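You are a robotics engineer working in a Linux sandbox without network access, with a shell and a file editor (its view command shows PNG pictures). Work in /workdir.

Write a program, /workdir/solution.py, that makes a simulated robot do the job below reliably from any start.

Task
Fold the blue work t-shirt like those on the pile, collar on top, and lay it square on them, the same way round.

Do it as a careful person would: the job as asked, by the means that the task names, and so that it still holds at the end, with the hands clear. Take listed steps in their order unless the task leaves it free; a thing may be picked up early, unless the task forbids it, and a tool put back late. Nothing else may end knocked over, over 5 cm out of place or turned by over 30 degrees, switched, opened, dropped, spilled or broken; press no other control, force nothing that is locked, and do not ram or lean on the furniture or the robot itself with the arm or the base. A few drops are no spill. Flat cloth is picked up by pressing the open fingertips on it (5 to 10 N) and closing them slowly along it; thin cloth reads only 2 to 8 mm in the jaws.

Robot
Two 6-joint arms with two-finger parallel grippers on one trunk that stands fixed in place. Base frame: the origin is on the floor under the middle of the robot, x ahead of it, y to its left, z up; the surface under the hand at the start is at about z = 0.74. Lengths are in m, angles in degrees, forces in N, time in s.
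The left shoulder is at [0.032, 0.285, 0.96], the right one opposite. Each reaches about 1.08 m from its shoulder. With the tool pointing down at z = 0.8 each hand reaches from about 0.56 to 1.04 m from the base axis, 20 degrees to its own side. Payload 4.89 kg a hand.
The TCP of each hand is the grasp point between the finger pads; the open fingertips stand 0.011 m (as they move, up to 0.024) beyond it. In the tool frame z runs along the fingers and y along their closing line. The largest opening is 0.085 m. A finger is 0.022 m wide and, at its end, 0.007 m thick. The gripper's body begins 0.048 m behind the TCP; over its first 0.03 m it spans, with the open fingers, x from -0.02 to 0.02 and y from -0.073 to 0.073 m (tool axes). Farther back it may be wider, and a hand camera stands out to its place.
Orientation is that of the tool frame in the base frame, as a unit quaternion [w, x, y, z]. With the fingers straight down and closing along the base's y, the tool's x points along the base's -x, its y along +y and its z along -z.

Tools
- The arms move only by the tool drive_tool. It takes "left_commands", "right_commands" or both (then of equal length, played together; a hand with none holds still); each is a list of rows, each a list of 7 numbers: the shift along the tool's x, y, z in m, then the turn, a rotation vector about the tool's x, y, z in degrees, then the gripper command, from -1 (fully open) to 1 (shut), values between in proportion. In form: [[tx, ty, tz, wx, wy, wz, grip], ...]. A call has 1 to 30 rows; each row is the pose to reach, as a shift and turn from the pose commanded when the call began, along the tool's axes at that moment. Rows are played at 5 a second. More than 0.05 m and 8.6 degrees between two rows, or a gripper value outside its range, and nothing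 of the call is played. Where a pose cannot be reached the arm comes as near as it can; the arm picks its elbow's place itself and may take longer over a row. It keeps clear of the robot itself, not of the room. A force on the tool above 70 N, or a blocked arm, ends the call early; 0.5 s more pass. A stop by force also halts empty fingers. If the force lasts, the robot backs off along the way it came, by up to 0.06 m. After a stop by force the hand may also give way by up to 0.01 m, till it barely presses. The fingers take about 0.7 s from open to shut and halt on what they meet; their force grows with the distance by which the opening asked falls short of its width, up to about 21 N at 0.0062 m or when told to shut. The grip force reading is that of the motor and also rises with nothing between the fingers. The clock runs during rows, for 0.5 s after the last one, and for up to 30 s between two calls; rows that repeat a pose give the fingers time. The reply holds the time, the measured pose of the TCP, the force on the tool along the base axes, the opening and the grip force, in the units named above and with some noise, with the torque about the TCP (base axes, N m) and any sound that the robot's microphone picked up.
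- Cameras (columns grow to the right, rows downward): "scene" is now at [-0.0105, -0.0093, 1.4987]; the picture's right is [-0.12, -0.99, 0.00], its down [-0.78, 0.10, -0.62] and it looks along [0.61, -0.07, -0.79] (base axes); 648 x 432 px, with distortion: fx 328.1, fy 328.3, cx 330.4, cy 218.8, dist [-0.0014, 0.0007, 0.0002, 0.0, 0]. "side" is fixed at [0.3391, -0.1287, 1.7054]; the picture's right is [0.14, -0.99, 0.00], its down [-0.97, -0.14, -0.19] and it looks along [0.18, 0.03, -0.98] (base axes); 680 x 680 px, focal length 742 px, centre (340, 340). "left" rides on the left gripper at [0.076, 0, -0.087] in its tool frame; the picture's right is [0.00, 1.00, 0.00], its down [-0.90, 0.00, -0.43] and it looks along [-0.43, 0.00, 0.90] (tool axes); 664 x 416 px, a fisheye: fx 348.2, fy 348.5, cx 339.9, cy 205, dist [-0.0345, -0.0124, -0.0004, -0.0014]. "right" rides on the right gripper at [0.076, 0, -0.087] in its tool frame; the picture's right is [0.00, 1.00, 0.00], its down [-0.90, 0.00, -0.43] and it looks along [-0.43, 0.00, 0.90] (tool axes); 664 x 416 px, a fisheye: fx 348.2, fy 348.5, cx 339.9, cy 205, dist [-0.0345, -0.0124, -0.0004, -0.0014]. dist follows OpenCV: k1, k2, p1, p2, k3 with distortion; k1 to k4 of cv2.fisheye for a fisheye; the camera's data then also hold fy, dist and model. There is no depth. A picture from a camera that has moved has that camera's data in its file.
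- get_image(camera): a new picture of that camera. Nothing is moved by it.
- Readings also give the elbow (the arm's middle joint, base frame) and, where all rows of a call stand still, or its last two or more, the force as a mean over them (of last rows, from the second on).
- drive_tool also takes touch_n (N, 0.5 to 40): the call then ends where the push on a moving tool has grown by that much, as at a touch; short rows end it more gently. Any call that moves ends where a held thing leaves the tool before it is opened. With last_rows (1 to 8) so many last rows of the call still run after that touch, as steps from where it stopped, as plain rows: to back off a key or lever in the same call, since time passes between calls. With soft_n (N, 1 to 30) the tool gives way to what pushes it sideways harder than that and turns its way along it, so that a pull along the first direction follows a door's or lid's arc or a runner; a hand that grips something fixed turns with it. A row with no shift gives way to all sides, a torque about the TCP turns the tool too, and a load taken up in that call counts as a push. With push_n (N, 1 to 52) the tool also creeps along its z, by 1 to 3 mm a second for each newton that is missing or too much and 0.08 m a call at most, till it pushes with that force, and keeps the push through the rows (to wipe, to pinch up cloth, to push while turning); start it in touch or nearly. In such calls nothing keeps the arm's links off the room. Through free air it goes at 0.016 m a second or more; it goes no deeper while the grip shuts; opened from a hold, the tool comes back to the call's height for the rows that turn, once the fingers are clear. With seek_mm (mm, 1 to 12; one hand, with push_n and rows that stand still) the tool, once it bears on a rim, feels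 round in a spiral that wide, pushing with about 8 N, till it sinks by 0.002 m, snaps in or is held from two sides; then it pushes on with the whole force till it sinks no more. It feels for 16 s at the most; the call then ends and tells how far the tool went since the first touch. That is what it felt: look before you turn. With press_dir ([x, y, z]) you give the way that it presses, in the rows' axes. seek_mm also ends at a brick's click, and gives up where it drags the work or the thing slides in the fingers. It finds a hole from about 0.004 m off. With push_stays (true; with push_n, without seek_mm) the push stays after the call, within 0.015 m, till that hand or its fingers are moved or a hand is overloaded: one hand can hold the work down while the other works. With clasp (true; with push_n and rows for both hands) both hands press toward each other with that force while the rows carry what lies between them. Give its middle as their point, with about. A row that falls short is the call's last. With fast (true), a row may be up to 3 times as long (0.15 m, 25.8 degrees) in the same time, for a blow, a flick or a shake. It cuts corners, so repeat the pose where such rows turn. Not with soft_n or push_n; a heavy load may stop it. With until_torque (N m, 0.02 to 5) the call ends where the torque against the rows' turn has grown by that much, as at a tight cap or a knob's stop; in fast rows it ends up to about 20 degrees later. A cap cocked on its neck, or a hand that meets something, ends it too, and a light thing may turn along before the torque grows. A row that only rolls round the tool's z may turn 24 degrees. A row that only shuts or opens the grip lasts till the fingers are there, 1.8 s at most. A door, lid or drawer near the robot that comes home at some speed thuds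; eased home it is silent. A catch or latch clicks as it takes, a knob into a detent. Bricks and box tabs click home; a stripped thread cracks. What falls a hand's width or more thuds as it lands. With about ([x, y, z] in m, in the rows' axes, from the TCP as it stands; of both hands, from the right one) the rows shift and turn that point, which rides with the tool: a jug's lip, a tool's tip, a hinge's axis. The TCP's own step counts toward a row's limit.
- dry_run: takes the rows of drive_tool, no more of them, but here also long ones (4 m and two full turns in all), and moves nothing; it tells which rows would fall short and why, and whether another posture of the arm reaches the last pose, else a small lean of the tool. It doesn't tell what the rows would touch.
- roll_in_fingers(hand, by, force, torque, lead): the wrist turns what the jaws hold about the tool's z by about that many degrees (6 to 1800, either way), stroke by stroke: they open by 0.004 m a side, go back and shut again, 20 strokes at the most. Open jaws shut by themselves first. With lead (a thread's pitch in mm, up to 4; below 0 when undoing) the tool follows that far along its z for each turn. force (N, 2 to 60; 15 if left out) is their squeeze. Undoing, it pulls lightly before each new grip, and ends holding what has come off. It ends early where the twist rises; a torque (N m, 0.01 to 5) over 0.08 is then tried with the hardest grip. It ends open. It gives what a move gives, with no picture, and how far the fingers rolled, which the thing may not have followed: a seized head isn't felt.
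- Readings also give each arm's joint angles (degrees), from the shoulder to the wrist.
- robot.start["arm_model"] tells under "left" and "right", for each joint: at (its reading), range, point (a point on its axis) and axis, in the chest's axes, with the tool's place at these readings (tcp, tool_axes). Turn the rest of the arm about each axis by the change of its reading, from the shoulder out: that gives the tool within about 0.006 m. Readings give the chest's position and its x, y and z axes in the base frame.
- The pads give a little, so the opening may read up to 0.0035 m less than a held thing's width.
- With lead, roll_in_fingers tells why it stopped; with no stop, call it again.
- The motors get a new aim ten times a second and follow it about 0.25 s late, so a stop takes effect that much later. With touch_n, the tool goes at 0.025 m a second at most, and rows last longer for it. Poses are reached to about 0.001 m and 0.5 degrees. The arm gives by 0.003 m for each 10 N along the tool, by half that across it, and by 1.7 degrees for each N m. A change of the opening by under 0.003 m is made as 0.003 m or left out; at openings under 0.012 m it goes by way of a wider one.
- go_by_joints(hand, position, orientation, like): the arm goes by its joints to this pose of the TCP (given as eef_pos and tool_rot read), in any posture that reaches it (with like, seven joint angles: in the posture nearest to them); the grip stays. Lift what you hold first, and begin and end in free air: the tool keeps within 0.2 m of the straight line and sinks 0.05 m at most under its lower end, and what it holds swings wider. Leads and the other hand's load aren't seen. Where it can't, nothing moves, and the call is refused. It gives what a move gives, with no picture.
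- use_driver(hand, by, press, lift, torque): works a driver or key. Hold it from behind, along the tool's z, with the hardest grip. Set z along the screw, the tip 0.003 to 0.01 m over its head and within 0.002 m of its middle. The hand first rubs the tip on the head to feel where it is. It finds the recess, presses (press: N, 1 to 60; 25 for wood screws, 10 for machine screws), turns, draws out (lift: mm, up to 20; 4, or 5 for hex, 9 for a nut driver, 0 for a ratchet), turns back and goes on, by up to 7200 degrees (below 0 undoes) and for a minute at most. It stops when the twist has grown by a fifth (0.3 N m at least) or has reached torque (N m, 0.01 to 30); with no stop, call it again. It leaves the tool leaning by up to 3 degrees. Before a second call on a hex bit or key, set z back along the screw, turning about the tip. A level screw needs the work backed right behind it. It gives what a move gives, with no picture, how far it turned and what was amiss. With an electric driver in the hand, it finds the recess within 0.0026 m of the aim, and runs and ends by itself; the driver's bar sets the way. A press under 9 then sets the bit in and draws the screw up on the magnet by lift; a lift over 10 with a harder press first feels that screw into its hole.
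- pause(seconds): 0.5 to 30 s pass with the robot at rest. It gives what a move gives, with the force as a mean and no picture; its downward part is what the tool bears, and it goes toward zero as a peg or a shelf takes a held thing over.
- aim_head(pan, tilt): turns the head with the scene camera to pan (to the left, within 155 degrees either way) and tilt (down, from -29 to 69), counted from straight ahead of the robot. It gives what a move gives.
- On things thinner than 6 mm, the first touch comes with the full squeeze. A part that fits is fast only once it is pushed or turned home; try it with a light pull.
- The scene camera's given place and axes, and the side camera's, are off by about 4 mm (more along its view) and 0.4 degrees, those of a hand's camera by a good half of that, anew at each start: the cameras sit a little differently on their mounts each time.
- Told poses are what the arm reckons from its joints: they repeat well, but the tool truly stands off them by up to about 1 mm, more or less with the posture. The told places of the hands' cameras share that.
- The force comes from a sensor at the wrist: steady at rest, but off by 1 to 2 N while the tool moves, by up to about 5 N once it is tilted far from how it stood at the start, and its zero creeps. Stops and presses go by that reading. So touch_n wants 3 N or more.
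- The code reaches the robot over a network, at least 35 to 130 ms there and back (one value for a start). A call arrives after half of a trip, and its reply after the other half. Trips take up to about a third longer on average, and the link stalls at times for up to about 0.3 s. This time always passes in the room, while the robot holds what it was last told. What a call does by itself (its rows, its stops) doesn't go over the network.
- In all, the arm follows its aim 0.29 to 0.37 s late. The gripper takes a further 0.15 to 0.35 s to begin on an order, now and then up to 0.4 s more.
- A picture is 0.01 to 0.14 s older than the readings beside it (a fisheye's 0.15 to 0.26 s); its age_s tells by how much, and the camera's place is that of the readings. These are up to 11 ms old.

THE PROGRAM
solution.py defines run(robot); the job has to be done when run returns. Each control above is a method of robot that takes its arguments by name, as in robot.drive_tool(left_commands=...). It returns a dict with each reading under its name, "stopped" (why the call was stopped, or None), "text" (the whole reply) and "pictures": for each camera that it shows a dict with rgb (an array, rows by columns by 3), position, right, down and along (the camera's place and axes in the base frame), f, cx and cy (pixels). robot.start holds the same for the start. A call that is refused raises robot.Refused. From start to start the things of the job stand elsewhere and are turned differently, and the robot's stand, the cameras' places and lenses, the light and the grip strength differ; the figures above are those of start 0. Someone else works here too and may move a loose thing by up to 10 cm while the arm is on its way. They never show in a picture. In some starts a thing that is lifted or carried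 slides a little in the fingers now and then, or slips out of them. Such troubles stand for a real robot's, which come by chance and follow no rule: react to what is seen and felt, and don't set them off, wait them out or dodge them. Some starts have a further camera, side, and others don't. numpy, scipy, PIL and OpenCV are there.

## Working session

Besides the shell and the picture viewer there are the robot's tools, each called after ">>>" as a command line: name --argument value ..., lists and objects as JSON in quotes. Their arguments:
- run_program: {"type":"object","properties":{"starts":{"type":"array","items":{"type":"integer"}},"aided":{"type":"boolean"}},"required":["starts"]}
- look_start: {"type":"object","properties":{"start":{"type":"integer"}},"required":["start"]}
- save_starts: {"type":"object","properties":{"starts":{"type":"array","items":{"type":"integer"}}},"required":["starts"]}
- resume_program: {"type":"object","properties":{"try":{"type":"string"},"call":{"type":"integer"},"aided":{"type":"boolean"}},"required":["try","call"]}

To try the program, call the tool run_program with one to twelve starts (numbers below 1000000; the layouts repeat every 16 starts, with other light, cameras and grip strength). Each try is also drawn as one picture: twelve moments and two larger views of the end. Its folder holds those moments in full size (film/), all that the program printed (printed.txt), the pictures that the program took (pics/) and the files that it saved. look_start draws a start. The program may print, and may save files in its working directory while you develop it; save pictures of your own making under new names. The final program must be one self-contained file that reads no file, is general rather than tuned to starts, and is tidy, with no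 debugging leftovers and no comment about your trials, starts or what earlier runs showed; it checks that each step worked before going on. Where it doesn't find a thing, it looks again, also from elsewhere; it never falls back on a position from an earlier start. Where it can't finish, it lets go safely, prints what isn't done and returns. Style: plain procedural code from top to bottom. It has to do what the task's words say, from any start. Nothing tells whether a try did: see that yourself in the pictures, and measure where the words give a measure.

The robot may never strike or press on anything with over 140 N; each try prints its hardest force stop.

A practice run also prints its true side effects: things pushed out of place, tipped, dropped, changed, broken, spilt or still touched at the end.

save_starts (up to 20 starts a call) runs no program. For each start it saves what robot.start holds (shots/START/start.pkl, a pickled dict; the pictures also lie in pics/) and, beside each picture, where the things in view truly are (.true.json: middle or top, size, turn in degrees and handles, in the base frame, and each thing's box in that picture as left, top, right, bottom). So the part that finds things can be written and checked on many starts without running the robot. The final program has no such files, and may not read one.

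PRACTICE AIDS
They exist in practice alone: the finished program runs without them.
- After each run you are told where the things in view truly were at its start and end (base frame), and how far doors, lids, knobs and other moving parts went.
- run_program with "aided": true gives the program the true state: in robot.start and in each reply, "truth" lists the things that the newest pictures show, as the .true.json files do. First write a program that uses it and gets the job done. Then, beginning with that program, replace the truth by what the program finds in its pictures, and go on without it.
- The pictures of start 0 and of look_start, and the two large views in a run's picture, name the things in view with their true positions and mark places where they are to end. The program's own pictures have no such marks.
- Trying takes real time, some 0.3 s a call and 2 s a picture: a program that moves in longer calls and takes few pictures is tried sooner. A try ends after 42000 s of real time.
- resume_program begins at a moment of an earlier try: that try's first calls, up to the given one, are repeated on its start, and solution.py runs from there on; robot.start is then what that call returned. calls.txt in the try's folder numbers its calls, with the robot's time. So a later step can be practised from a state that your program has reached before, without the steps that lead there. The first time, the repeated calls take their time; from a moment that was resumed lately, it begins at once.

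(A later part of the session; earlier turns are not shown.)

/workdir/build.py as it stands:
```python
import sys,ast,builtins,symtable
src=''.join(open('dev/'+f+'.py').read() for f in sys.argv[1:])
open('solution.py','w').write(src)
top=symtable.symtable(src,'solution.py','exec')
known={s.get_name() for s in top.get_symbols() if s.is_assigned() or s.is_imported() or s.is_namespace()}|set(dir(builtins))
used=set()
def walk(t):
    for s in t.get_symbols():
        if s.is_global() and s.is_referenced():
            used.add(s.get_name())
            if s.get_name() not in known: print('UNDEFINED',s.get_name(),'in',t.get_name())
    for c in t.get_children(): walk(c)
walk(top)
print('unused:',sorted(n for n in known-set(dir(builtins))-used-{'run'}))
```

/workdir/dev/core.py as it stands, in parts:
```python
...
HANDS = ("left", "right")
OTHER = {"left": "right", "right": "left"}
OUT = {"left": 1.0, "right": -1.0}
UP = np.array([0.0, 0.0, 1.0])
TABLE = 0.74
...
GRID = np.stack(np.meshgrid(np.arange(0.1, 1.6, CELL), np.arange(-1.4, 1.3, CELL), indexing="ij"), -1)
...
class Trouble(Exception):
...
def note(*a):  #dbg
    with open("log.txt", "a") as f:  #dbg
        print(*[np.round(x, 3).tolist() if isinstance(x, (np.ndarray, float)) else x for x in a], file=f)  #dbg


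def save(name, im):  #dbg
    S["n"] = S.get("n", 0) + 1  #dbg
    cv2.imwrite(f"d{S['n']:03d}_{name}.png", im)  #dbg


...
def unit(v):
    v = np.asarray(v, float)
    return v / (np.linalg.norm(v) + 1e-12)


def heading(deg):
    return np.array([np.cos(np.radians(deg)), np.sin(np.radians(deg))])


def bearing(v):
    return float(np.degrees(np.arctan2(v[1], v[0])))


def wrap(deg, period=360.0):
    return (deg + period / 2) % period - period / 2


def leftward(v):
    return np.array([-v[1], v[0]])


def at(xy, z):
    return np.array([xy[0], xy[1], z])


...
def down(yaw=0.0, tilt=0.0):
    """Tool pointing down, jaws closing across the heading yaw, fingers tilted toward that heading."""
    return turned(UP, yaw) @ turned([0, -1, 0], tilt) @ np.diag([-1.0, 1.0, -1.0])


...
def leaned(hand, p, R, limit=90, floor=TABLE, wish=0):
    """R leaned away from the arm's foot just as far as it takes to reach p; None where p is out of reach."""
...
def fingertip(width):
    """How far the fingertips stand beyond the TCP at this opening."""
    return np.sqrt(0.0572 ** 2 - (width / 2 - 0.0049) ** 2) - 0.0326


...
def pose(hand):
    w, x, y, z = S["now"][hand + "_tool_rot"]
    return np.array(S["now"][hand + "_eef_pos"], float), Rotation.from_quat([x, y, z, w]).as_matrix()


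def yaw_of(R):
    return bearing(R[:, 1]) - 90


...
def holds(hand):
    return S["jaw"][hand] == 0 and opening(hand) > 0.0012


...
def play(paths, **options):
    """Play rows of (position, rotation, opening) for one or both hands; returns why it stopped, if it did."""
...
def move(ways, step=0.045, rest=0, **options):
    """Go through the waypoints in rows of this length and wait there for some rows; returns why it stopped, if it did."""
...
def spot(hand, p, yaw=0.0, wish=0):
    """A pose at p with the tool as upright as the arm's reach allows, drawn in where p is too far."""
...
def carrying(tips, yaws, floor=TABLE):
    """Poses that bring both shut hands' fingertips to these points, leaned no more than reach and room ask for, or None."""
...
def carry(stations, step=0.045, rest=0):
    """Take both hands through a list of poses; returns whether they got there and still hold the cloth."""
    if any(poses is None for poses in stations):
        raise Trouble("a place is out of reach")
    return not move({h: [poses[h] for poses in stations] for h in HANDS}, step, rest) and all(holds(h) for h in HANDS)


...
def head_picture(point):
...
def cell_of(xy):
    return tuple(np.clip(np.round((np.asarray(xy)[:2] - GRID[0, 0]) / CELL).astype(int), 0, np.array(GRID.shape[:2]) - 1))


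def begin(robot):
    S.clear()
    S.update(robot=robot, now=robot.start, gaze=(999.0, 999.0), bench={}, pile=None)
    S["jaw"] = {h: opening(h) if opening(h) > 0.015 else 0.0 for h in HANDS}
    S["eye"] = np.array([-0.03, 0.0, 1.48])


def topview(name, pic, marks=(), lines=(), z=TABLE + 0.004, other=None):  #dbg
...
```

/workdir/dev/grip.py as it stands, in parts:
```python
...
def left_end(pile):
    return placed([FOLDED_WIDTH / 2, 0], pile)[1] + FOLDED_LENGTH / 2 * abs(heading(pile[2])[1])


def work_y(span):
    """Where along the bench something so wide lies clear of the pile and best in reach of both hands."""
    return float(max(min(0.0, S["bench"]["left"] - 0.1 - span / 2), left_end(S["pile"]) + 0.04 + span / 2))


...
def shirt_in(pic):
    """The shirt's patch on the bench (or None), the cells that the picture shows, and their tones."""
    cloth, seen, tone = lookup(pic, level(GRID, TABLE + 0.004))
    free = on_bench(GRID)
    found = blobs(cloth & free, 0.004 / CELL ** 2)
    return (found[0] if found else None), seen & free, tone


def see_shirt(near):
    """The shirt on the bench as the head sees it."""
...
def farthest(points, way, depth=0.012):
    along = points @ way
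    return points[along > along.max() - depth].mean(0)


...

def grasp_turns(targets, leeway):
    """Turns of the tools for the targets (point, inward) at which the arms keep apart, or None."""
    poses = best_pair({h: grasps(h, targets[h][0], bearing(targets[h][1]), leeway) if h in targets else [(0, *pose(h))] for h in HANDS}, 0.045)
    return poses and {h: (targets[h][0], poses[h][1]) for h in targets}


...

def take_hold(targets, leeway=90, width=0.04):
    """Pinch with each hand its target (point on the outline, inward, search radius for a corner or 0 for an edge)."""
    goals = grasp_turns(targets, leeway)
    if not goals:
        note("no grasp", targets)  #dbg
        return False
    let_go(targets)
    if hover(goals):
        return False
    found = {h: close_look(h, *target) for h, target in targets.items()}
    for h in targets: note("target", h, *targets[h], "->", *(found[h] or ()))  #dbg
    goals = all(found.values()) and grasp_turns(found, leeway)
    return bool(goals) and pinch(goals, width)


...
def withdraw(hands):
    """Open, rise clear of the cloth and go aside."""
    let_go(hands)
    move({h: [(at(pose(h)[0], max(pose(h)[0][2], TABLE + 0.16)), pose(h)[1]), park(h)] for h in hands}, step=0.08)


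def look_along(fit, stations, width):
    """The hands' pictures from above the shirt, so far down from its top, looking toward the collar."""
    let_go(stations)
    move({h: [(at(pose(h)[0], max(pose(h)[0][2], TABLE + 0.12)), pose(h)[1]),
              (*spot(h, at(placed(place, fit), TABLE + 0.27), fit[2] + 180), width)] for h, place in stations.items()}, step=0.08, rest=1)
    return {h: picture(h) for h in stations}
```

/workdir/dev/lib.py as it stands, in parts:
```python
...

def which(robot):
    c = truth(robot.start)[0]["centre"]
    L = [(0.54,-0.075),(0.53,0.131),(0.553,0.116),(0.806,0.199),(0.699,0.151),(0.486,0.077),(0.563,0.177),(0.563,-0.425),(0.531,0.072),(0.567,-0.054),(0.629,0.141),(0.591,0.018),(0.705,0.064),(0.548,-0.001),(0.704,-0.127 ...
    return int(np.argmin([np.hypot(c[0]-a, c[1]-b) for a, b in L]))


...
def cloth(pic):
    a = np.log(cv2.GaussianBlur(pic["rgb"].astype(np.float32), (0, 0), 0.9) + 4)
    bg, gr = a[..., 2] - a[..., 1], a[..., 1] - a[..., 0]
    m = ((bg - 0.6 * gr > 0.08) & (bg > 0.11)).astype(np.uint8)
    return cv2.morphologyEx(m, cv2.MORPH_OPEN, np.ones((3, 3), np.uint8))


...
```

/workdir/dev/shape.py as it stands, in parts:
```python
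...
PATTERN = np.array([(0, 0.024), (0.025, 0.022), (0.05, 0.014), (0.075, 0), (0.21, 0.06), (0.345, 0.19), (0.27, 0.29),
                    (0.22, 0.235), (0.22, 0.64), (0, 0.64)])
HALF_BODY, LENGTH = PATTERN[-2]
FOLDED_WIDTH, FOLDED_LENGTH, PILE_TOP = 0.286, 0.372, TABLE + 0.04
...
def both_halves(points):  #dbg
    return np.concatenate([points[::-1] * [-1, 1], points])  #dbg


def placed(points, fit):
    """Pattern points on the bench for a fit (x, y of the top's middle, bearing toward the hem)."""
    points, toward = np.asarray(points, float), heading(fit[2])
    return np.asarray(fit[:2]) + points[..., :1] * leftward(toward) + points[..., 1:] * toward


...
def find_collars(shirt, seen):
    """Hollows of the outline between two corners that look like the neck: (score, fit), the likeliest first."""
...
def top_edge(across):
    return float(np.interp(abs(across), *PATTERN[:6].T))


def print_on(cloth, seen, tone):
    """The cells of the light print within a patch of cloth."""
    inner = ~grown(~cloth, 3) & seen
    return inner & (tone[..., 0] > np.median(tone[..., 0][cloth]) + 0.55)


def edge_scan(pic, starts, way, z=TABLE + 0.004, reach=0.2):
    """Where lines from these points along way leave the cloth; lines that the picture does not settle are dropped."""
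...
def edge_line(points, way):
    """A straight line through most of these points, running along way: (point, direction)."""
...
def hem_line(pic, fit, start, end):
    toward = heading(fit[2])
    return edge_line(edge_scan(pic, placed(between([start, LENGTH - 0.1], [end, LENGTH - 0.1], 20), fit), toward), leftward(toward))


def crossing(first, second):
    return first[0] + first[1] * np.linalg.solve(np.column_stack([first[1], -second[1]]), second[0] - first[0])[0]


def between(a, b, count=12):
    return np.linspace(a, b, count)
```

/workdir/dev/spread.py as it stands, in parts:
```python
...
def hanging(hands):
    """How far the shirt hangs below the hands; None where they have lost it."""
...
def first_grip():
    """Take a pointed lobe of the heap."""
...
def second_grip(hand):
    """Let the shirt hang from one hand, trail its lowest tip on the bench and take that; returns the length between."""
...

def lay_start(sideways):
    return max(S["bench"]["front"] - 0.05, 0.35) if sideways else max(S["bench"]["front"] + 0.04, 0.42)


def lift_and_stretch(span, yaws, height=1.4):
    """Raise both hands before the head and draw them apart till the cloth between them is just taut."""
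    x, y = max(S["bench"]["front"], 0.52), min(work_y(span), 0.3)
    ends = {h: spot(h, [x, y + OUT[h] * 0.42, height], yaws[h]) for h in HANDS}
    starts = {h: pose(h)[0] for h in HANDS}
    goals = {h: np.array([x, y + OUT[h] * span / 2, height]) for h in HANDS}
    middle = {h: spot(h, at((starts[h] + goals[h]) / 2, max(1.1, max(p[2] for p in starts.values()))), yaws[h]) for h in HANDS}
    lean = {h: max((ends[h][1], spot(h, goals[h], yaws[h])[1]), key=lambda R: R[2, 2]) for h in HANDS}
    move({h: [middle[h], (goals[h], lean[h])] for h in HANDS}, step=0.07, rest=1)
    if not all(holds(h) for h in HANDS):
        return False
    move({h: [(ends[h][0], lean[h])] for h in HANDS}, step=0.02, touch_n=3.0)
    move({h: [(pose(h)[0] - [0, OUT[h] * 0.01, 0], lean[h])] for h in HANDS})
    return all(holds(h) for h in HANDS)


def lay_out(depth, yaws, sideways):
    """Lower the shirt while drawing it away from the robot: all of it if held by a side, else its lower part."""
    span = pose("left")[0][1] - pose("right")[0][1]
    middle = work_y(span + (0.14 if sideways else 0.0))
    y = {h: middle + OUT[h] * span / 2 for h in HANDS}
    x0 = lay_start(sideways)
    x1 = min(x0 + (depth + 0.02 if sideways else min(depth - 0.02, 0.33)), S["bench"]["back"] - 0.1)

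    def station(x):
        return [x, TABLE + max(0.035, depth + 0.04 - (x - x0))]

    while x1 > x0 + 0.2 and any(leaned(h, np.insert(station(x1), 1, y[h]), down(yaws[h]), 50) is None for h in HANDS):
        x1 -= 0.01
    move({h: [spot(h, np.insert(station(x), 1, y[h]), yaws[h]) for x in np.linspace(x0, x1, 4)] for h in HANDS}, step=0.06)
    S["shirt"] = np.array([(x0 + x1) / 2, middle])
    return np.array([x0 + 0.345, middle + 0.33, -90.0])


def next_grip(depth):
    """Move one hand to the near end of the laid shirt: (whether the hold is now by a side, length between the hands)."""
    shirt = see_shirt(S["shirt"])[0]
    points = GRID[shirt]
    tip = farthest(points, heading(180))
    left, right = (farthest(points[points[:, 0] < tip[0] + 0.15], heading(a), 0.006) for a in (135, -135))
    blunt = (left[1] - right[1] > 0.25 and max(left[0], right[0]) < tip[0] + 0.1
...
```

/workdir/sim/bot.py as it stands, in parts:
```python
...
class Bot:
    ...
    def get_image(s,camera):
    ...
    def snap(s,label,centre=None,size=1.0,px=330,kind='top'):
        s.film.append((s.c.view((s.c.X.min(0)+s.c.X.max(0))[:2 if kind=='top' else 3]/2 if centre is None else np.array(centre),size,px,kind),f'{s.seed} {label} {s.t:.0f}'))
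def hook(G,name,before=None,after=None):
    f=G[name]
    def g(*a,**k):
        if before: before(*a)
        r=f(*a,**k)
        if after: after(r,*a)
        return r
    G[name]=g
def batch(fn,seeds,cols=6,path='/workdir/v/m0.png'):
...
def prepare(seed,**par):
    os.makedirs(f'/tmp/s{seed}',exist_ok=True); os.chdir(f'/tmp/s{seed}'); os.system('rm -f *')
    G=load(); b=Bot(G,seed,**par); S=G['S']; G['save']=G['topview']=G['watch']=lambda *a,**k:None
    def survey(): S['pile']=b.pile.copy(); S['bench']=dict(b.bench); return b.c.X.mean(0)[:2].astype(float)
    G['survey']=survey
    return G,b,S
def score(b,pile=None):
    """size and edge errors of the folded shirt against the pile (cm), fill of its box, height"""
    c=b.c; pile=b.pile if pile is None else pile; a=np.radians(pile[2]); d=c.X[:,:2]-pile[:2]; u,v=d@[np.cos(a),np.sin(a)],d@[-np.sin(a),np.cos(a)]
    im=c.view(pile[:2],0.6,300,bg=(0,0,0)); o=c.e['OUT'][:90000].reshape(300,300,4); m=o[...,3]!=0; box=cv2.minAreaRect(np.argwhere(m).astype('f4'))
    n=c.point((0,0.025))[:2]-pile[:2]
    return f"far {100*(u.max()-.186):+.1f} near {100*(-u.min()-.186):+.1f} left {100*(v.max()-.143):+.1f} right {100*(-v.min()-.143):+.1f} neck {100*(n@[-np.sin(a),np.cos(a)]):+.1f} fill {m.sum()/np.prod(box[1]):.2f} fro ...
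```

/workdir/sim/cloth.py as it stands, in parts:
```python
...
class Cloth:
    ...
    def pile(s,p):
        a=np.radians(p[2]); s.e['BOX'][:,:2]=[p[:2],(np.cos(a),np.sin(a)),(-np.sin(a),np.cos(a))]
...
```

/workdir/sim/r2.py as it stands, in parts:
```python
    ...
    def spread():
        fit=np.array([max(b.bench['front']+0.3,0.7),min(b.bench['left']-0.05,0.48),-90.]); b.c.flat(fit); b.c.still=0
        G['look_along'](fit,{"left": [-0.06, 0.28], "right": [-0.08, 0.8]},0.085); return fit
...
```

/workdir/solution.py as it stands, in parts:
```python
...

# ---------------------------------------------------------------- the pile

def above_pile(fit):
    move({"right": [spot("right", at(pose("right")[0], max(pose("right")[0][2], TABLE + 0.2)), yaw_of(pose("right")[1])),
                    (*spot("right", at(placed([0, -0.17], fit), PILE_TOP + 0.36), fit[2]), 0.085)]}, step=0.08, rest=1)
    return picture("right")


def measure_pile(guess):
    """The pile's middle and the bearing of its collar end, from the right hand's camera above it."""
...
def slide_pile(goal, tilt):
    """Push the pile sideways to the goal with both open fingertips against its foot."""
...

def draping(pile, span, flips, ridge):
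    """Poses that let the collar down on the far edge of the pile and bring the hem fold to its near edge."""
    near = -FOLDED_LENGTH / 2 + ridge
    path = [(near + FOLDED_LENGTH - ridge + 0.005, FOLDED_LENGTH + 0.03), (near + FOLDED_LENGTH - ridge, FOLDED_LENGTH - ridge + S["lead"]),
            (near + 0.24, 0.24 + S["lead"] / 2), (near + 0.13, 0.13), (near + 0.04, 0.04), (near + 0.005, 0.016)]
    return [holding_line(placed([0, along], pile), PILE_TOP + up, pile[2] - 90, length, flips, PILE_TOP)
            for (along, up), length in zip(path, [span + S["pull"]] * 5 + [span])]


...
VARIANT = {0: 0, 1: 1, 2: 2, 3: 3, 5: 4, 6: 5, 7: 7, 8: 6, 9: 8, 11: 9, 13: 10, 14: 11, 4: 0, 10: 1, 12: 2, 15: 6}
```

View /workdir/v/m0.png

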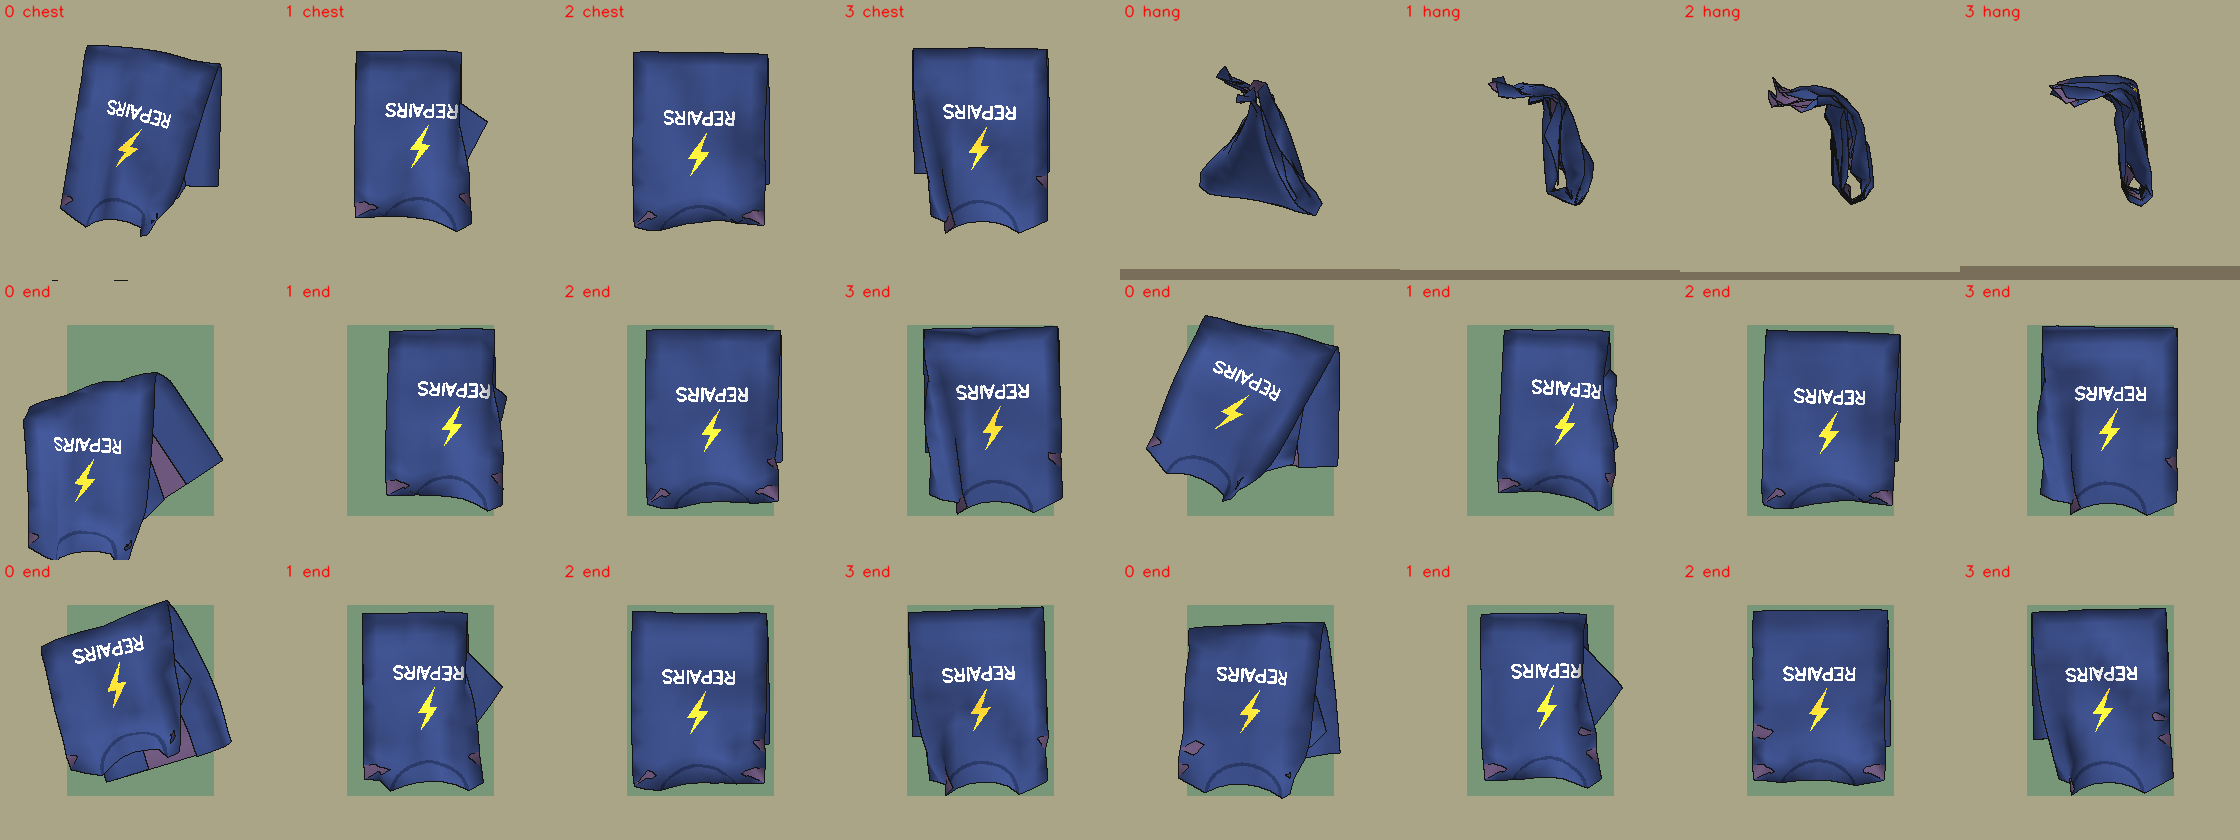

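```bash
cd /workdir; cp dev/fold.py old/fold_P.py; cp dev/spread.py old/spread_013.py; python3 - <<'E'
s=open('dev/spread.py').read()
head=s[:s.index("def lay_start")]
new='''def lift_and_stretch(span, yaws, height=1.4):
    """Raise both hands before the head and draw them apart till the cloth between them is taut."""
    x, y = max(S["bench"]["front"], 0.5), min(work_y(span), 0.3)
    ends = {h: spot(h, [x, y + OUT[h] * 0.42, height], yaws[h]) for h in HANDS}
    starts = {h: pose(h)[0] for h in HANDS}
    goals = {h: np.array([x, y + OUT[h] * span / 2, height]) for h in HANDS}
    middle = {h: spot(h, at((starts[h] + goals[h]) / 2, max(1.1, max(p[2] for p in starts.values()))),
                      yaws[h] + wrap(yaw_of(pose(h)[1]) - yaws[h]) / 2) for h in HANDS}
    lean = {h: max((ends[h][1], spot(h, goals[h], yaws[h])[1]), key=lambda R: R[2, 2]) for h in HANDS}
    move({h: [middle[h], (goals[h], lean[h])] for h in HANDS}, step=0.07, rest=1)
    if not all(holds(h) for h in HANDS):
        return False
    move({h: [(ends[h][0], lean[h])] for h in HANDS}, step=0.02, touch_n=S["taut"])
    return all(holds(h) for h in HANDS)


def lay_start():
    return max(S["bench"]["front"] - 0.08, 0.27)


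def farthest_reach(y, height, yaws):
    """How far ahead both hands can hold the cloth at these places along the bench."""
    x = S["bench"]["back"] - 0.08
    while x > 0.6 and any(leaned(h, [x, y[h], TABLE + height], down(yaws[h]), 60) is None for h in HANDS):
        x -= 0.01
    return x


def lay_end(depth, yaws):
    """Lower the lower part of the hanging shirt on the bench and trail it some way, so that its end lies open."""
    span = pose("left")[0][1] - pose("right")[0][1] - 0.015
    y = {h: work_y(span + 0.1) + OUT[h] * span / 2 for h in HANDS}
    x0, end = lay_start(), max(S["bench"]["front"] + 0.09, 0.42)
    x1 = min(farthest_reach(y, 0.25, yaws), end + depth - 0.05)
    height = float(np.clip(1.15 * depth - 0.92 * (x1 - end), 0.07, 0.4))
    stations = np.linspace([x0, depth + 0.03], [x1, height], 4)
    move({h: [spot(h, [x, y[h], TABLE + up], yaws[h]) for x, up in stations] for h in HANDS}, step=0.06)
    S["shirt"] = np.array([end + 0.15, work_y(span + 0.1)])


def next_grip(depth):
    """Take the near end of the laid shirt: both corners where it is the hem, else its tip; returns the length held."""
    shirt = see_shirt(S["shirt"])[0]
    points = GRID[shirt]
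    tip = farthest(points, heading(180))
    left, right = (farthest(points[points[:, 0] < tip[0] + 0.15], heading(a), 0.006) for a in (135, -135))
    blunt = (0.28 < left[1] - right[1] < 0.5 and max(left[0], right[0]) < tip[0] + 0.12
             and all(shirt[cell_of(p + [0.04, 0])] for p in between(left, right)[2:-2]))
    corners = {"left": (left, heading(-45), 0.045), "right": (right, heading(45), 0.045)}
    off_middle = tip[1] - (pose("left")[0][1] + pose("right")[0][1]) / 2
    first = OTHER[S["newer"]] if depth < 0.5 or abs(off_middle) < 0.12 else "right" if off_middle > 0 else "left"
    note("near end", tip, left, right, "blunt", blunt, "off", off_middle, first)  #dbg
    topview("blunt" if blunt else "tip", S["dbgpic"], [left, right] if blunt else [tip])  #dbg
    for targets in [corners] * bool(blunt) + [{h: (tip, heading(0), 0.045)} for h in (first, OTHER[first])]:
        if grasp_turns(targets, 90):
            if not take_hold(targets):
                break
            S["newer"] = next(iter(targets))
            line = pose("left")[0] - pose("right")[0]
            return np.hypot(line[1], abs(line[0]) + abs(line[2])) - (0.0 if len(targets) == 2 else 0.07)
    withdraw([h for h in HANDS if not holds(h)] or [first])
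    return None


def shoulder_of(fit):
    """The point of the top edge by which a side is held, as a target for the right hand."""
    return placed([S["hold"], top_edge(S["hold"])], fit), heading(fit[2] + 20), 0


def hem_to_side():
    """With the shirt laid collar first from its hem, move the right hand to the shoulder below the left."""
    shirt, seen, _ = see_shirt(S["shirt"])
    middle = (pose("left")[0][1] + pose("right")[0][1]) / 2
    near = GRID[shirt][:, 0].min()
    collars = find_collars(shirt, seen)
    note("collars", [(round(float(s), 1), np.round(f, 3).tolist()) for s, f in collars], near, middle)  #dbg
    fit = next((f for score, f in collars if score > 1.5 and f[0] < near + 0.08 and abs(f[1] - middle) < 0.07 and abs(f[2]) < 25), None)
    topview("hem_lay", S["dbgpic"], lines=[] if fit is None else [placed(both_halves(PATTERN), fit)])  #dbg
    if fit is None:
        points = GRID[shirt]
        fit = np.array([points[np.abs(points[:, 1] - middle - S["hold"]) < 0.02, 0].min(initial=near + 0.1) - top_edge(S["hold"]), middle, 0.0])
    return take_hold({"right": shoulder_of(fit)}, 45)


def lay_side(depth, yaws):
    """Lay the shirt that hangs by a side with its collar to the right, the side held folded over on top; returns its fit."""
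    span = pose("left")[0][1] - pose("right")[0][1]
    top = max(left_end(S["pile"]) + 0.06, min(-0.28, S["bench"]["left"] - 0.7))
    y = {"right": top + top_edge(S["hold"]), "left": top + top_edge(S["hold"]) + span}
    half = FOLDED_WIDTH / 2
    beyond = {"right": S["hold"] - half, "left": HALF_BODY - 0.012 - half}
    x0 = lay_start()
    fold = min(max(x0 + S["drag"], S["bench"]["front"] + 0.03) + PATTERN[:, 0].max() + half, farthest_reach(y, 0.05, yaws) - 0.03)
    ways = {}
    for h, extra in beyond.items():
        first, last = [x0, y[h], depth + 0.03 + extra - beyond["right"]], [fold + extra - 0.02, y[h] - OUT[h] * 0.005, 0.04]
        path = [*np.linspace(first, last, 4), [fold, y[h] - OUT[h] * 0.012, max(extra, 0.02)], [fold - extra - 0.004, y[h] - OUT[h] * 0.022, 0.012]]
        ways[h] = [spot(h, np.add(p, [0, 0, TABLE + 0.012]), yaws[h]) for p in path]
        ways[h] = [(p - R[:, 2] * fingertip(0.0) - 0.012 * UP, R) for p, R in ways[h]]
    move({h: way[:4] for h, way in ways.items()}, step=0.06)
    move({h: way[4:] for h, way in ways.items()}, step=0.03)
    S["shirt"] = np.array([fold - half, top + LENGTH / 2])
    return np.array([fold - half, top, 90.0])


def inspect_side(guess):
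    """Let go and look at a shirt laid with its collar to the right: its fit, near hem corner, and sleeve tip if it can be folded."""
    pics = look_along(guess, {"right": [0.08, 0.2], "left": [0.08, 0.76]}, 0.085)
    top, seen, tone = shirt_in(pics["right"])
    bottom = shirt_in(pics["left"])[0]
    if top is None or bottom is None:
        return None, None, None
    collars = find_collars(top, seen)
    note("collars", [(round(float(s), 1), np.round(f, 3).tolist()) for s, f in collars], guess)  #dbg
    fit = next((f for score, f in collars if score > 1.5 and np.linalg.norm(f[:2] - guess[:2]) < 0.12 and abs(wrap(f[2] - guess[2])) < 35), None)
    corner = farthest(GRID[bottom], heading(guess[2] + 45), 0.004)
    if fit is None:
        topview("nocollar", pics["right"], other=pics["left"])  #dbg
        return None, corner, None
    face_up = (print_on(top, seen, tone) & (np.linalg.norm(GRID - placed([0, 0.19], fit), axis=-1) < 0.11)).sum() > 30
    fit = np.array([*fit[:2], bearing(corner - fit[:2]) - np.degrees(np.arctan2(HALF_BODY, LENGTH))])
    tip = farthest(GRID[top], heading(fit[2] + 95), 0.004)
    faults = np.array([np.linalg.norm(corner - fit[:2]) - np.hypot(HALF_BODY, LENGTH), np.linalg.norm(tip - placed(PATTERN[5], fit)) / 1.5, wrap(fit[2] - guess[2]) / 250])
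    ready = not face_up and np.abs(faults).max() < 0.045
    note("side", fit, "faults", faults, "face", face_up)  #dbg
    topview("flat" if ready else "front" if face_up else "rough", pics["right"], [corner, tip], [placed(both_halves(PATTERN), fit)], other=pics["left"])  #dbg
    return fit, corner, tip if ready else None


def spread_out():
    """Pass the shirt from hold to hold till it lies flat, print down, collar to the right; returns fit, hem corner and sleeve tip."""
    sideways, span = False, None
    while S["lays"] < S["rounds"]:
        S["lays"] += 1
        if span is None or not all(holds(h) for h in HANDS):
            if not any(holds(h) for h in HANDS) and not first_grip():
                withdraw(HANDS)
                continue
            sideways, span = False, second_grip("left" if holds("left") else "right")
        yaws = yaws if sideways else {h: 0.0 for h in HANDS}
        depth = span and lift_and_stretch(span, yaws) and hanging(HANDS)
        span = None
        if not depth:
            continue
        if not sideways:
            sideways = pose("left")[0][1] - pose("right")[0][1] < 0.5 and depth > 0.55
            lay_end(depth, yaws)
            if not sideways:
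                span = next_grip(depth)
            elif hem_to_side():
                span, yaws = LENGTH - 0.08, {"left": -45.0, "right": wrap(yaw_of(pose("right")[1]) + 90)}
            continue
        guess = lay_side(depth, yaws)
        fit, corner, tip = inspect_side(guess)
        if tip is not None:
            return fit, corner, tip
        if corner is None:
            withdraw(HANDS)
            continue
        sideways = fit is not None
        hem = (corner, heading(guess[2] - 135), 0.045)
        if take_hold({"left": hem, "right": shoulder_of(fit)} if sideways else {"right": hem}):
            span = np.linalg.norm(pose("left")[0] - pose("right")[0]) if sideways else None
            yaws = {h: yaw_of(pose(h)[1]) for h in HANDS}
    raise Trouble("the shirt could not be spread out")

'''
open('dev/spread.py','w').write(head+new)
E
cat > dev/fold.py <<'E'

# ---------------------------------------------------------------- folding

def fingertips(hand):
    p, R = pose(hand)
    return p + R[:, 2] * fingertip(0.0)


def grip_line():
    """Middle, bearing (from the left hand to the right) and length of the line held, and the tools' yaws against it."""
    left, right = (fingertips(h)[:2] for h in HANDS)
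    line = bearing(right - left)
    return (left + right) / 2, line, np.linalg.norm(right - left), {h: wrap(yaw_of(pose(h)[1]) - line) for h in HANDS}


def holding_line(middle, height, line, span, twists, floor=TABLE):
    """Poses that hold a line of cloth of this span level at a height."""
    tips = {h: at(middle - OUT[h] * heading(line) * span / 2, height) for h in HANDS}
    return carrying(tips, {h: line + twists[h] for h in HANDS}, floor)


def set_free():
    """Open the fingers and rise from the cloth."""
    poses = {h: pose(h) for h in HANDS}
    play({h: [(p + UP * up, R, 0.03) for up in (0.0, 0.01, 0.04)] for h, (p, R) in poses.items()})


def strip_x():
    return max(S["bench"]["front"] + FOLDED_WIDTH / 2 + 0.025, 0.61)


def fold_near_side(fit, corner, tip):
    """Draw the shirt nearer by its sleeve and hem corner and fold them over onto the back; returns the strip's fit."""
    if not take_hold({"right": (tip, heading(fit[2] - 90), 0.03), "left": (corner, heading(fit[2] - 135), 0.03)}):
        return None
    yaws = {h: yaw_of(pose(h)[1]) for h in HANDS}
    toward, outward = heading(fit[2]), leftward(heading(fit[2]))
    pull = max(placed([0, 0.3], fit)[0] - strip_x(), 0.03)
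    starts = {h: fingertips(h)[:2] + outward * pull + toward * OUT[h] * 0.006 for h in HANDS}
    if not carry([carrying({h: at(starts[h] - outward * pull * s, TABLE + 0.015) for h in HANDS}, yaws) for s in (0.9, 0.0)], 0.03):
        return None
    fit = np.array([*(fit[:2] + outward * pull), fit[2]])
    pic = head_picture(at(placed([-0.1, 0.3], fit), TABLE))
    far, toward = edge_line(edge_scan(pic, placed(between([-0.03, 0.08], [-0.03, 0.58], 30), fit), -outward), toward)
    outward = leftward(toward)
    reach = {h: (starts[h] - far) @ outward - S["width"] for h in HANDS}
    note("far fold", far, bearing(toward), "fit", fit, "reach", reach)  #dbg
    topview("pulled", pic, lines=[[far - toward * 0.3, far + toward * 0.3]])  #dbg

    def turning(contact):
        tips = {}
        for h, length in reach.items():
            out = np.clip(contact, -length, length)
            tips[h] = at(starts[h] + outward * (out - length), TABLE + max(0.016, S["apex"] * (length - abs(out))))
        return carrying(tips, yaws)

    if not carry([turning(c) for c in (reach["left"], 0.0, -reach["left"], -reach["right"])], 0.03):
        return None
    set_free()
    return np.array([*(far + outward * S["width"] / 2 + toward * ((fit[:2] - far) @ toward)), bearing(toward)])


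def inspect_strip(guess):
    """The fit and the length of the shirt with its sides folded in."""
    pics = look_along(guess, {"right": [0, 0.16], "left": [0, 0.62]}, 0.085)
    topview("strip", pics["right"], other=pics["left"])  #dbg
    toward, outward = heading(guess[2]), leftward(heading(guess[2]))
    edges = {}
    for side in (1, -1):
        edges[side] = np.concatenate([edge_scan(pics[h], placed(between([0.03 * side, a], [0.03 * side, b], 16), guess), side * outward)
                                      for h, a, b in (("right", 0.07, 0.3), ("left", 0.42, 0.6))])
        note("strip side", side, [(round(float((p - guess[:2]) @ toward), 2), round(float((p - guess[:2]) @ outward), 3)) for p in edges[side][::3]])  #dbg
    lines = [edge_line(edges[side], toward) for side in (1, -1)]
    axis = ((lines[0][0] + lines[1][0]) / 2, unit(lines[0][1] + lines[1][1]))
    tops = edge_scan(pics["right"], placed(between([-0.11, 0.1], [0.11, 0.1], 45), guess), -toward)
    if len(tops) < 10:
        raise Trouble("the collar is not in sight")
    fit = np.array([*(axis[0] + axis[1] * np.percentile((tops - axis[0]) @ axis[1], 5)), bearing(axis[1])])
    length = np.linalg.norm(crossing(hem_line(pics["left"], fit, -0.09, 0.09), axis) - fit[:2])
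    note("strip", fit, "length", length, "width", (lines[0][0] - lines[1][0]) @ outward)  #dbg
    return fit, length


def fold_chest(fit, length):
    """Take the shoulders, draw the strip along as far as the reach asks for and lay the chest over the hem; returns the packet's fit."""
    toward, twist = heading(fit[2]), S["chest twist"]
    targets = {h: (placed([OUT[h] * 0.108, top_edge(0.108)], fit), toward, 0) for h in HANDS}
    if not take_hold(targets, 30, 0.036, twist):
        return None
    start, line, span, twists = grip_line()
    chest = S["length"] - (start - fit[:2]) @ toward
    span += S["pull"]

    def held(along, up):
        return holding_line(start + toward * along, TABLE + up, line, span, twists)

    room = (start + toward * chest)[1] - left_end(S["goal"]) - 0.04
    pulls = [d for d in np.arange(0.02, max(room, 0.03), 0.02) if held(-d, 0.07)]
    enough = [d for d in pulls if held(2 * chest - d + 0.03, 0.02)
              and grasp_turns(waist(np.array([*(start + toward * (chest + S["length"] / 2 - d + 0.04)), fit[2]]), 0.27), 30, S["waist twist"])]
    if not pulls:
        raise Trouble("the shoulders are out of reach")
    pull = enough[0] if enough else pulls[-1]
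    up = 0.07 if (start - toward * pull)[1] < left_end(S["pile"]) + 0.02 else 0.025
    fold = chest - pull + (0.012 if up > 0.05 else 0.0)
    note("chest", start, span, "pull", pull, enough, "room", room)  #dbg
    if S["roll"]:
        over = [(0.05 - pull, up + 0.04), (fold + chest - 0.12, 0.08)]
    else:
        over = [((fold - pull) / 2, 0.9 * chest / 2 + up / 2), (fold, 0.93 * chest), (fold + chest / 2, 0.9 * chest / 2 + 0.01)]
    ways = [(0.0, up), (-pull, up), *over, (fold + chest - 0.04, 0.04), (fold + chest - 0.012, 0.014)]
    if not carry([held(*way) for way in ways[:4]], 0.04):
        return None
    watch("chest", at(start + toward * fold, TABLE + 0.1))  #dbg
    if not carry([held(*way) for way in ways[4:]], 0.035):
        return None
    set_free()
    return np.array([*(start + toward * (fold + S["length"] / 2)), fit[2]])


def inspect_packet(guess):
    """The middle and bearing, the length and the width of the folded shirt on the bench."""
    withdraw(["right"])
    pic = look_along(guess + [0, 0, 180], {"left": [0, 0.07]}, 0.085, 0.36, 0)["left"]
    topview("packet", pic)  #dbg
    shirt = shirt_in(pic)[0]
    if shirt is None:
        raise Trouble("the folded shirt is not in sight")
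    axis = heading(guess[2])
    sides = [edge_line(edge_scan(pic, placed(between([0.03 * s, -0.14], [0.03 * s, 0.1], 20), guess), s * leftward(axis), TABLE + 0.008), axis) for s in (1, -1)]
    middle, axis = (sides[0][0] + sides[1][0]) / 2, unit(sides[0][1] + sides[1][1])
    ends = [edge_scan(pic, placed(between([-0.11, 0.08 * s], [0.11, 0.08 * s], 40), guess), s * axis, TABLE + 0.008) for s in (1, -1)]
    if min(len(e) for e in ends) < 8:
        raise Trouble("the ends of the folded shirt are not in sight")
    collar, fold = np.percentile((ends[0] - middle) @ axis, 92), np.median((ends[1] - middle) @ axis)
    fit = np.array([*(middle + axis * (collar + fold) / 2), bearing(axis)])
    note("packet", fit, guess, "length", collar - fold, "width", (sides[0][0] - sides[1][0]) @ leftward(axis))  #dbg
    return fit, collar - fold


def waist(packet, from_fold, length=None):
    """Targets on the packet's two long edges, so far from its fold."""
    along = from_fold - (length or S["length"]) / 2
    return {h: (placed([OUT[h] * FOLDED_WIDTH / 2, along], packet), -OUT[h] * leftward(heading(packet[2])), 0) for h in HANDS}


def watch(name, point):  #dbg
    pic = head_picture(point)  #dbg
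    save("head_" + name, pic["rgb"][..., ::-1])  #dbg
    if "side" in S["robot"].start["pictures"]: save("side_" + name, S["robot"].get_image(camera="side")["pictures"]["side"]["rgb"][..., ::-1])  #dbg

E
python3 - <<'E'
s=open('/workdir/old/fold_P.py').read()
mid=s[s.index("# ---------------------------------------------------------------- the pile"):s.index("def draping")]
tail=s[s.index("def which"):]
new='''def draping(pile, span, twists, hang, length):
    """Poses that let the hanging packet down over the near edge of the pile and lay it on."""
    near = -length / 2
    path = [(near - S["touch"], hang + 0.04), (near - S["touch"], hang - 0.005), (near + hang / 2, hang / 2), (near + hang - 0.035, 0.04), (near + hang - 0.002, 0.008)]
    return [holding_line(placed([0, along], pile), PILE_TOP + up, pile[2] - 90, wide, twists, PILE_TOP)
            for (along, up), wide in zip(path, [span + S["pull"]] * 4 + [span])]


def pile_in_reach(pile):
    """The nearest place to the left at which both hands can lay the shirt on the pile without leaning far."""
    for shift in [0.0, *np.arange(0.04, 0.7, 0.03)]:
        for turn in sorted({0.0, *np.clip([5 - pile[2], 22 - pile[2]], 0, 120 * shift)}):
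            ways = draping(pile + [0, max(shift - 0.02, 0), turn], 0.26, {h: 0 for h in HANDS}, 0.26, FOLDED_LENGTH)
            if all(ways) and ways[-1]["left"][1][2, 2] < -np.cos(np.radians(S["lean"])):
                return pile + [0, shift, turn]
    raise Trouble("the pile is out of reach")


def lay_on_pile(packet, length, whole):
    """Pinch the packet through all its layers at both long edges, lift it and lay it on the pile."""
    if not take_hold(waist(packet, whole - length - S["under"], length), 30, S["last pinch"], S["waist twist"]):
        return False
    start, line, span, twists = grip_line()
    back = -heading(packet[2])
    hang = length / 2 - (start - packet[:2]) @ back
    ways = draping(S["pile"], span, twists, hang, length)
    start, goal, turn = start + back * 0.2, placed([0, -length / 2], S["pile"]), S["pile"][2] - 90 - line
    note("waist grip", start, line, span, twists, hang)  #dbg
    rise = [holding_line(start - back * d, TABLE + up, line, span + S["pull"], twists) for d, up in ((0.19, 0.025), (0.03, 0.19), (0.0, hang + 0.08))]
    if not carry(rise + [holding_line(start + (goal - start) * s, TABLE + hang + 0.08, line + turn * s, span + S["pull"], twists) for s in (0.25, 0.5, 0.75)] + ways[:1], 0.035, 3):
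        return False
    watch("over", at(S["pile"], 0.9))  #dbg
    if not carry(ways[1:], 0.025):
        return False
    watch("down", at(S["pile"], 0.8))  #dbg
    set_free()
    return True


def run(robot):
    begin(robot)
    k = VARIANT[which(robot)]
    S.update(lays=0, rounds=7, first=HANDS[k % 2], hold=(0.143, 0.2, 0.165)[k % 3], taut=(3.0, 4.0)[k // 2 % 2], drag=0.11, width=0.282, apex=0.9, length=0.366,
             roll=k // 3 % 2, pull=0.008, touch=0.012, lean=50, under=0.035)
    S["last pinch"], S["chest twist"], S["waist twist"] = (0.04, 0.05)[k // 6], (0, 90)[k // 2 % 2], (0, 90)[k % 2]
    note("variant", k, {a: S[a] for a in ("first", "hold", "taut", "roll", "last pinch", "chest twist", "waist twist")})
    try:
        S["shirt"] = survey()
        S["goal"] = pile_in_reach(S["pile"])
        note("pile goal", S["goal"])
        strip = fold_near_side(*spread_out())
        if strip is None:
            raise Trouble("the sides were not folded")
        strip, whole = inspect_strip(strip)
        packet = fold_chest(strip, whole)
        if packet is None:
            raise Trouble("the chest was not folded")
        packet, length = inspect_packet(packet)
        home = S["pile"] = measure_pile(S["pile"])
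        goal = pile_in_reach(home)
        if goal[1] > home[1]:
            slide_pile(goal, 0)
        if not lay_on_pile(packet, length, whole):
            raise Trouble("the shirt was not laid on the pile")
        withdraw(["left"])
        save("onpile", above_pile(S["pile"])["rgb"][..., ::-1])
        if goal[1] > home[1]:
            slide_pile(home, 25)
        withdraw(HANDS)
        watch("end", at(home, TABLE))
    except Trouble as trouble:
        note("TROUBLE", trouble)
        print(trouble)
        watch("trouble", at(S["shirt"], TABLE))
        withdraw(HANDS)


'''
open('/workdir/dev/fold.py','a').write('\n'+mid+new+tail)
g=open('/workdir/dev/grip.py').read()
g=g.replace('def grasp_turns(targets, leeway):','def grasp_turns(targets, leeway, twist=0):').replace('bearing(targets[h][1]), leeway)','bearing(targets[h][1]) + twist, leeway)')
g=g.replace('def take_hold(targets, leeway=90, width=0.04):','def take_hold(targets, leeway=90, width=0.04, twist=0):').replace('grasp_turns(targets, leeway)\n','grasp_turns(targets, leeway, twist)\n').replace('grasp_turns(found, leeway)','grasp_turns(found, leeway, twist)')
g=g.replace('def look_along(fit, stations, width):','def look_along(fit, stations, width, height=0.27, turn=0):').replace('TABLE + 0.27), fit[2] + 180)','TABLE + height), fit[2] + 180 + turn)')
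open('/workdir/dev/grip.py','w').write(g)
E
cd /workdir; python3 build.py core shape survey grip spread fold
cat > sim/r1.py <<'E'
from bot import *
import traceback
def one(seed):
    G,b,S=prepare(seed); t0=time.time()
    for n in ('lay_end','inspect_side'): hook(G,n,after=lambda r,*a,n=n:b.snap(n,size=1.0,px=250))
    for n in ('inspect_strip','inspect_packet'): hook(G,n,after=lambda r,*a,n=n:b.snap(n,size=0.75,px=250))
    try: G['run'](b)
    except Exception: b.warn.insert(0,traceback.format_exc()[-400:])
    b.snap('end',b.pile[:2],0.6,250); return b.film[-8:],f'{seed} t={b.t:.0f} lays={S["lays"]} real={time.time()-t0:.0f} {score(b)} {b.warn[:2]}'
batch(one,[int(a) for a in sys.argv[1:]],8)
E
cd sim; export OMP_NUM_THREADS=1 OPENBLAS_NUM_THREADS=1; time python3 r1.py 0 1 2 5 6 13
```

```text
unused: ['clearance', 'side_line']
the shirt could not be spread out
the shirt could not be spread out
the shirt could not be spread out
the shirt could not be spread out
the shirt could not be spread out
the shirt could not be spread out
0 t=187 lays=7 real=39 far +10.6 near -8.9 left +62.1 right -38.0 neck +30.5 fill 0.48 front 0.70 top 5.7 []
1 t=53 lays=7 real=3 far +15.3 near -20.2 left +36.9 right -31.0 neck +48.7 fill 0.62 front 0.19 top 12.3 []
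2 t=57 lays=7 real=2 far +8.3 near -1.7 left +57.4 right -56.7 neck +49.9 fill nan front nan top 13.3 []
5 t=194 lays=7 real=43 far +25.9 near -2.5 left +56.1 right -43.3 neck +66.2 fill 1.20 front 0.58 top 4.8 ['clearance -0.014 [0.92 0.17 0.92] [0.53 0.15 0.89] run>spread_out>hem_to_side>take_hold>hover>move>play', 'clearance -0.015 [0.92 0.17 0.92] [0.47 0.2  0.88] run>spread_out>hem_to_side>take_hold>hover>move>play']
6 t=210 lays=7 real=36 far +1.1 near -11.3 left +81.0 right -47.6 neck +89.7 fill nan front nan top 5.0 ['clearance -0.005 [0.94 0.45 0.92] [0.45 0.37 0.88] run>spread_out>hem_to_side>take_hold>hover>move>play', 'clearance -0.005 [0.94 0.45 0.92] [0.45 0.37 0.88] run>spread_out>hem_to_side>take_hold>hover>move>play']
13 t=228 lays=7 real=50 far +18.4 near -14.1 left +61.4 right -32.0 neck +69.0 fill 0.62 front 0.83 top 8.0 ['clearance -0.017 [0.96 0.31 0.97] [0.58 0.27 0.88] run>spread_out>hem_to_side>take_hold>hover>move>play', 'clearance -0.017 [0.96 0.31 0.97] [0.58 0.27 0.88] run>spread_out>hem_to_side>take_hold>hover>move>play']/workdir/sim/bot.py:165: RuntimeWarning: invalid value encountered in scalar divide
  return f"far {100*(u.max()-.186):+.1f} near {100*(-u.min()-.186):+.1f} left {100*(v.max()-.143):+.1f} right {100*(-v.min()-.143):+.1f} neck {100*(n@[-np.sin(a),np.cos(a)]):+.1f} fill {m.sum()/np.prod(box[1]):.2f} front {(o[...,3]<0).sum()/m.sum():.2f} top {100*(c.X[:,2].max()-0.779):.1f}"
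/workdir/sim/bot.py:165: RuntimeWarning: invalid value encountered in scalar divide
  return f"far {100*(u.max()-.186):+.1f} near {100*(-u.min()-.186):+.1f} left {100*(v.max()-.143):+.1f} right {100*(-v.min()-.143):+.1f} neck {100*(n@[-np.sin(a),np.cos(a)]):+.1f} fill {m.sum()/np.prod(box[1]):.2f} front {(o[...,3]<0).sum()/m.sum():.2f} top {100*(c.X[:,2].max()-0.779):.1f}"

real	1m40.116s
user	2m54.805s
sys	0m0.832s
```

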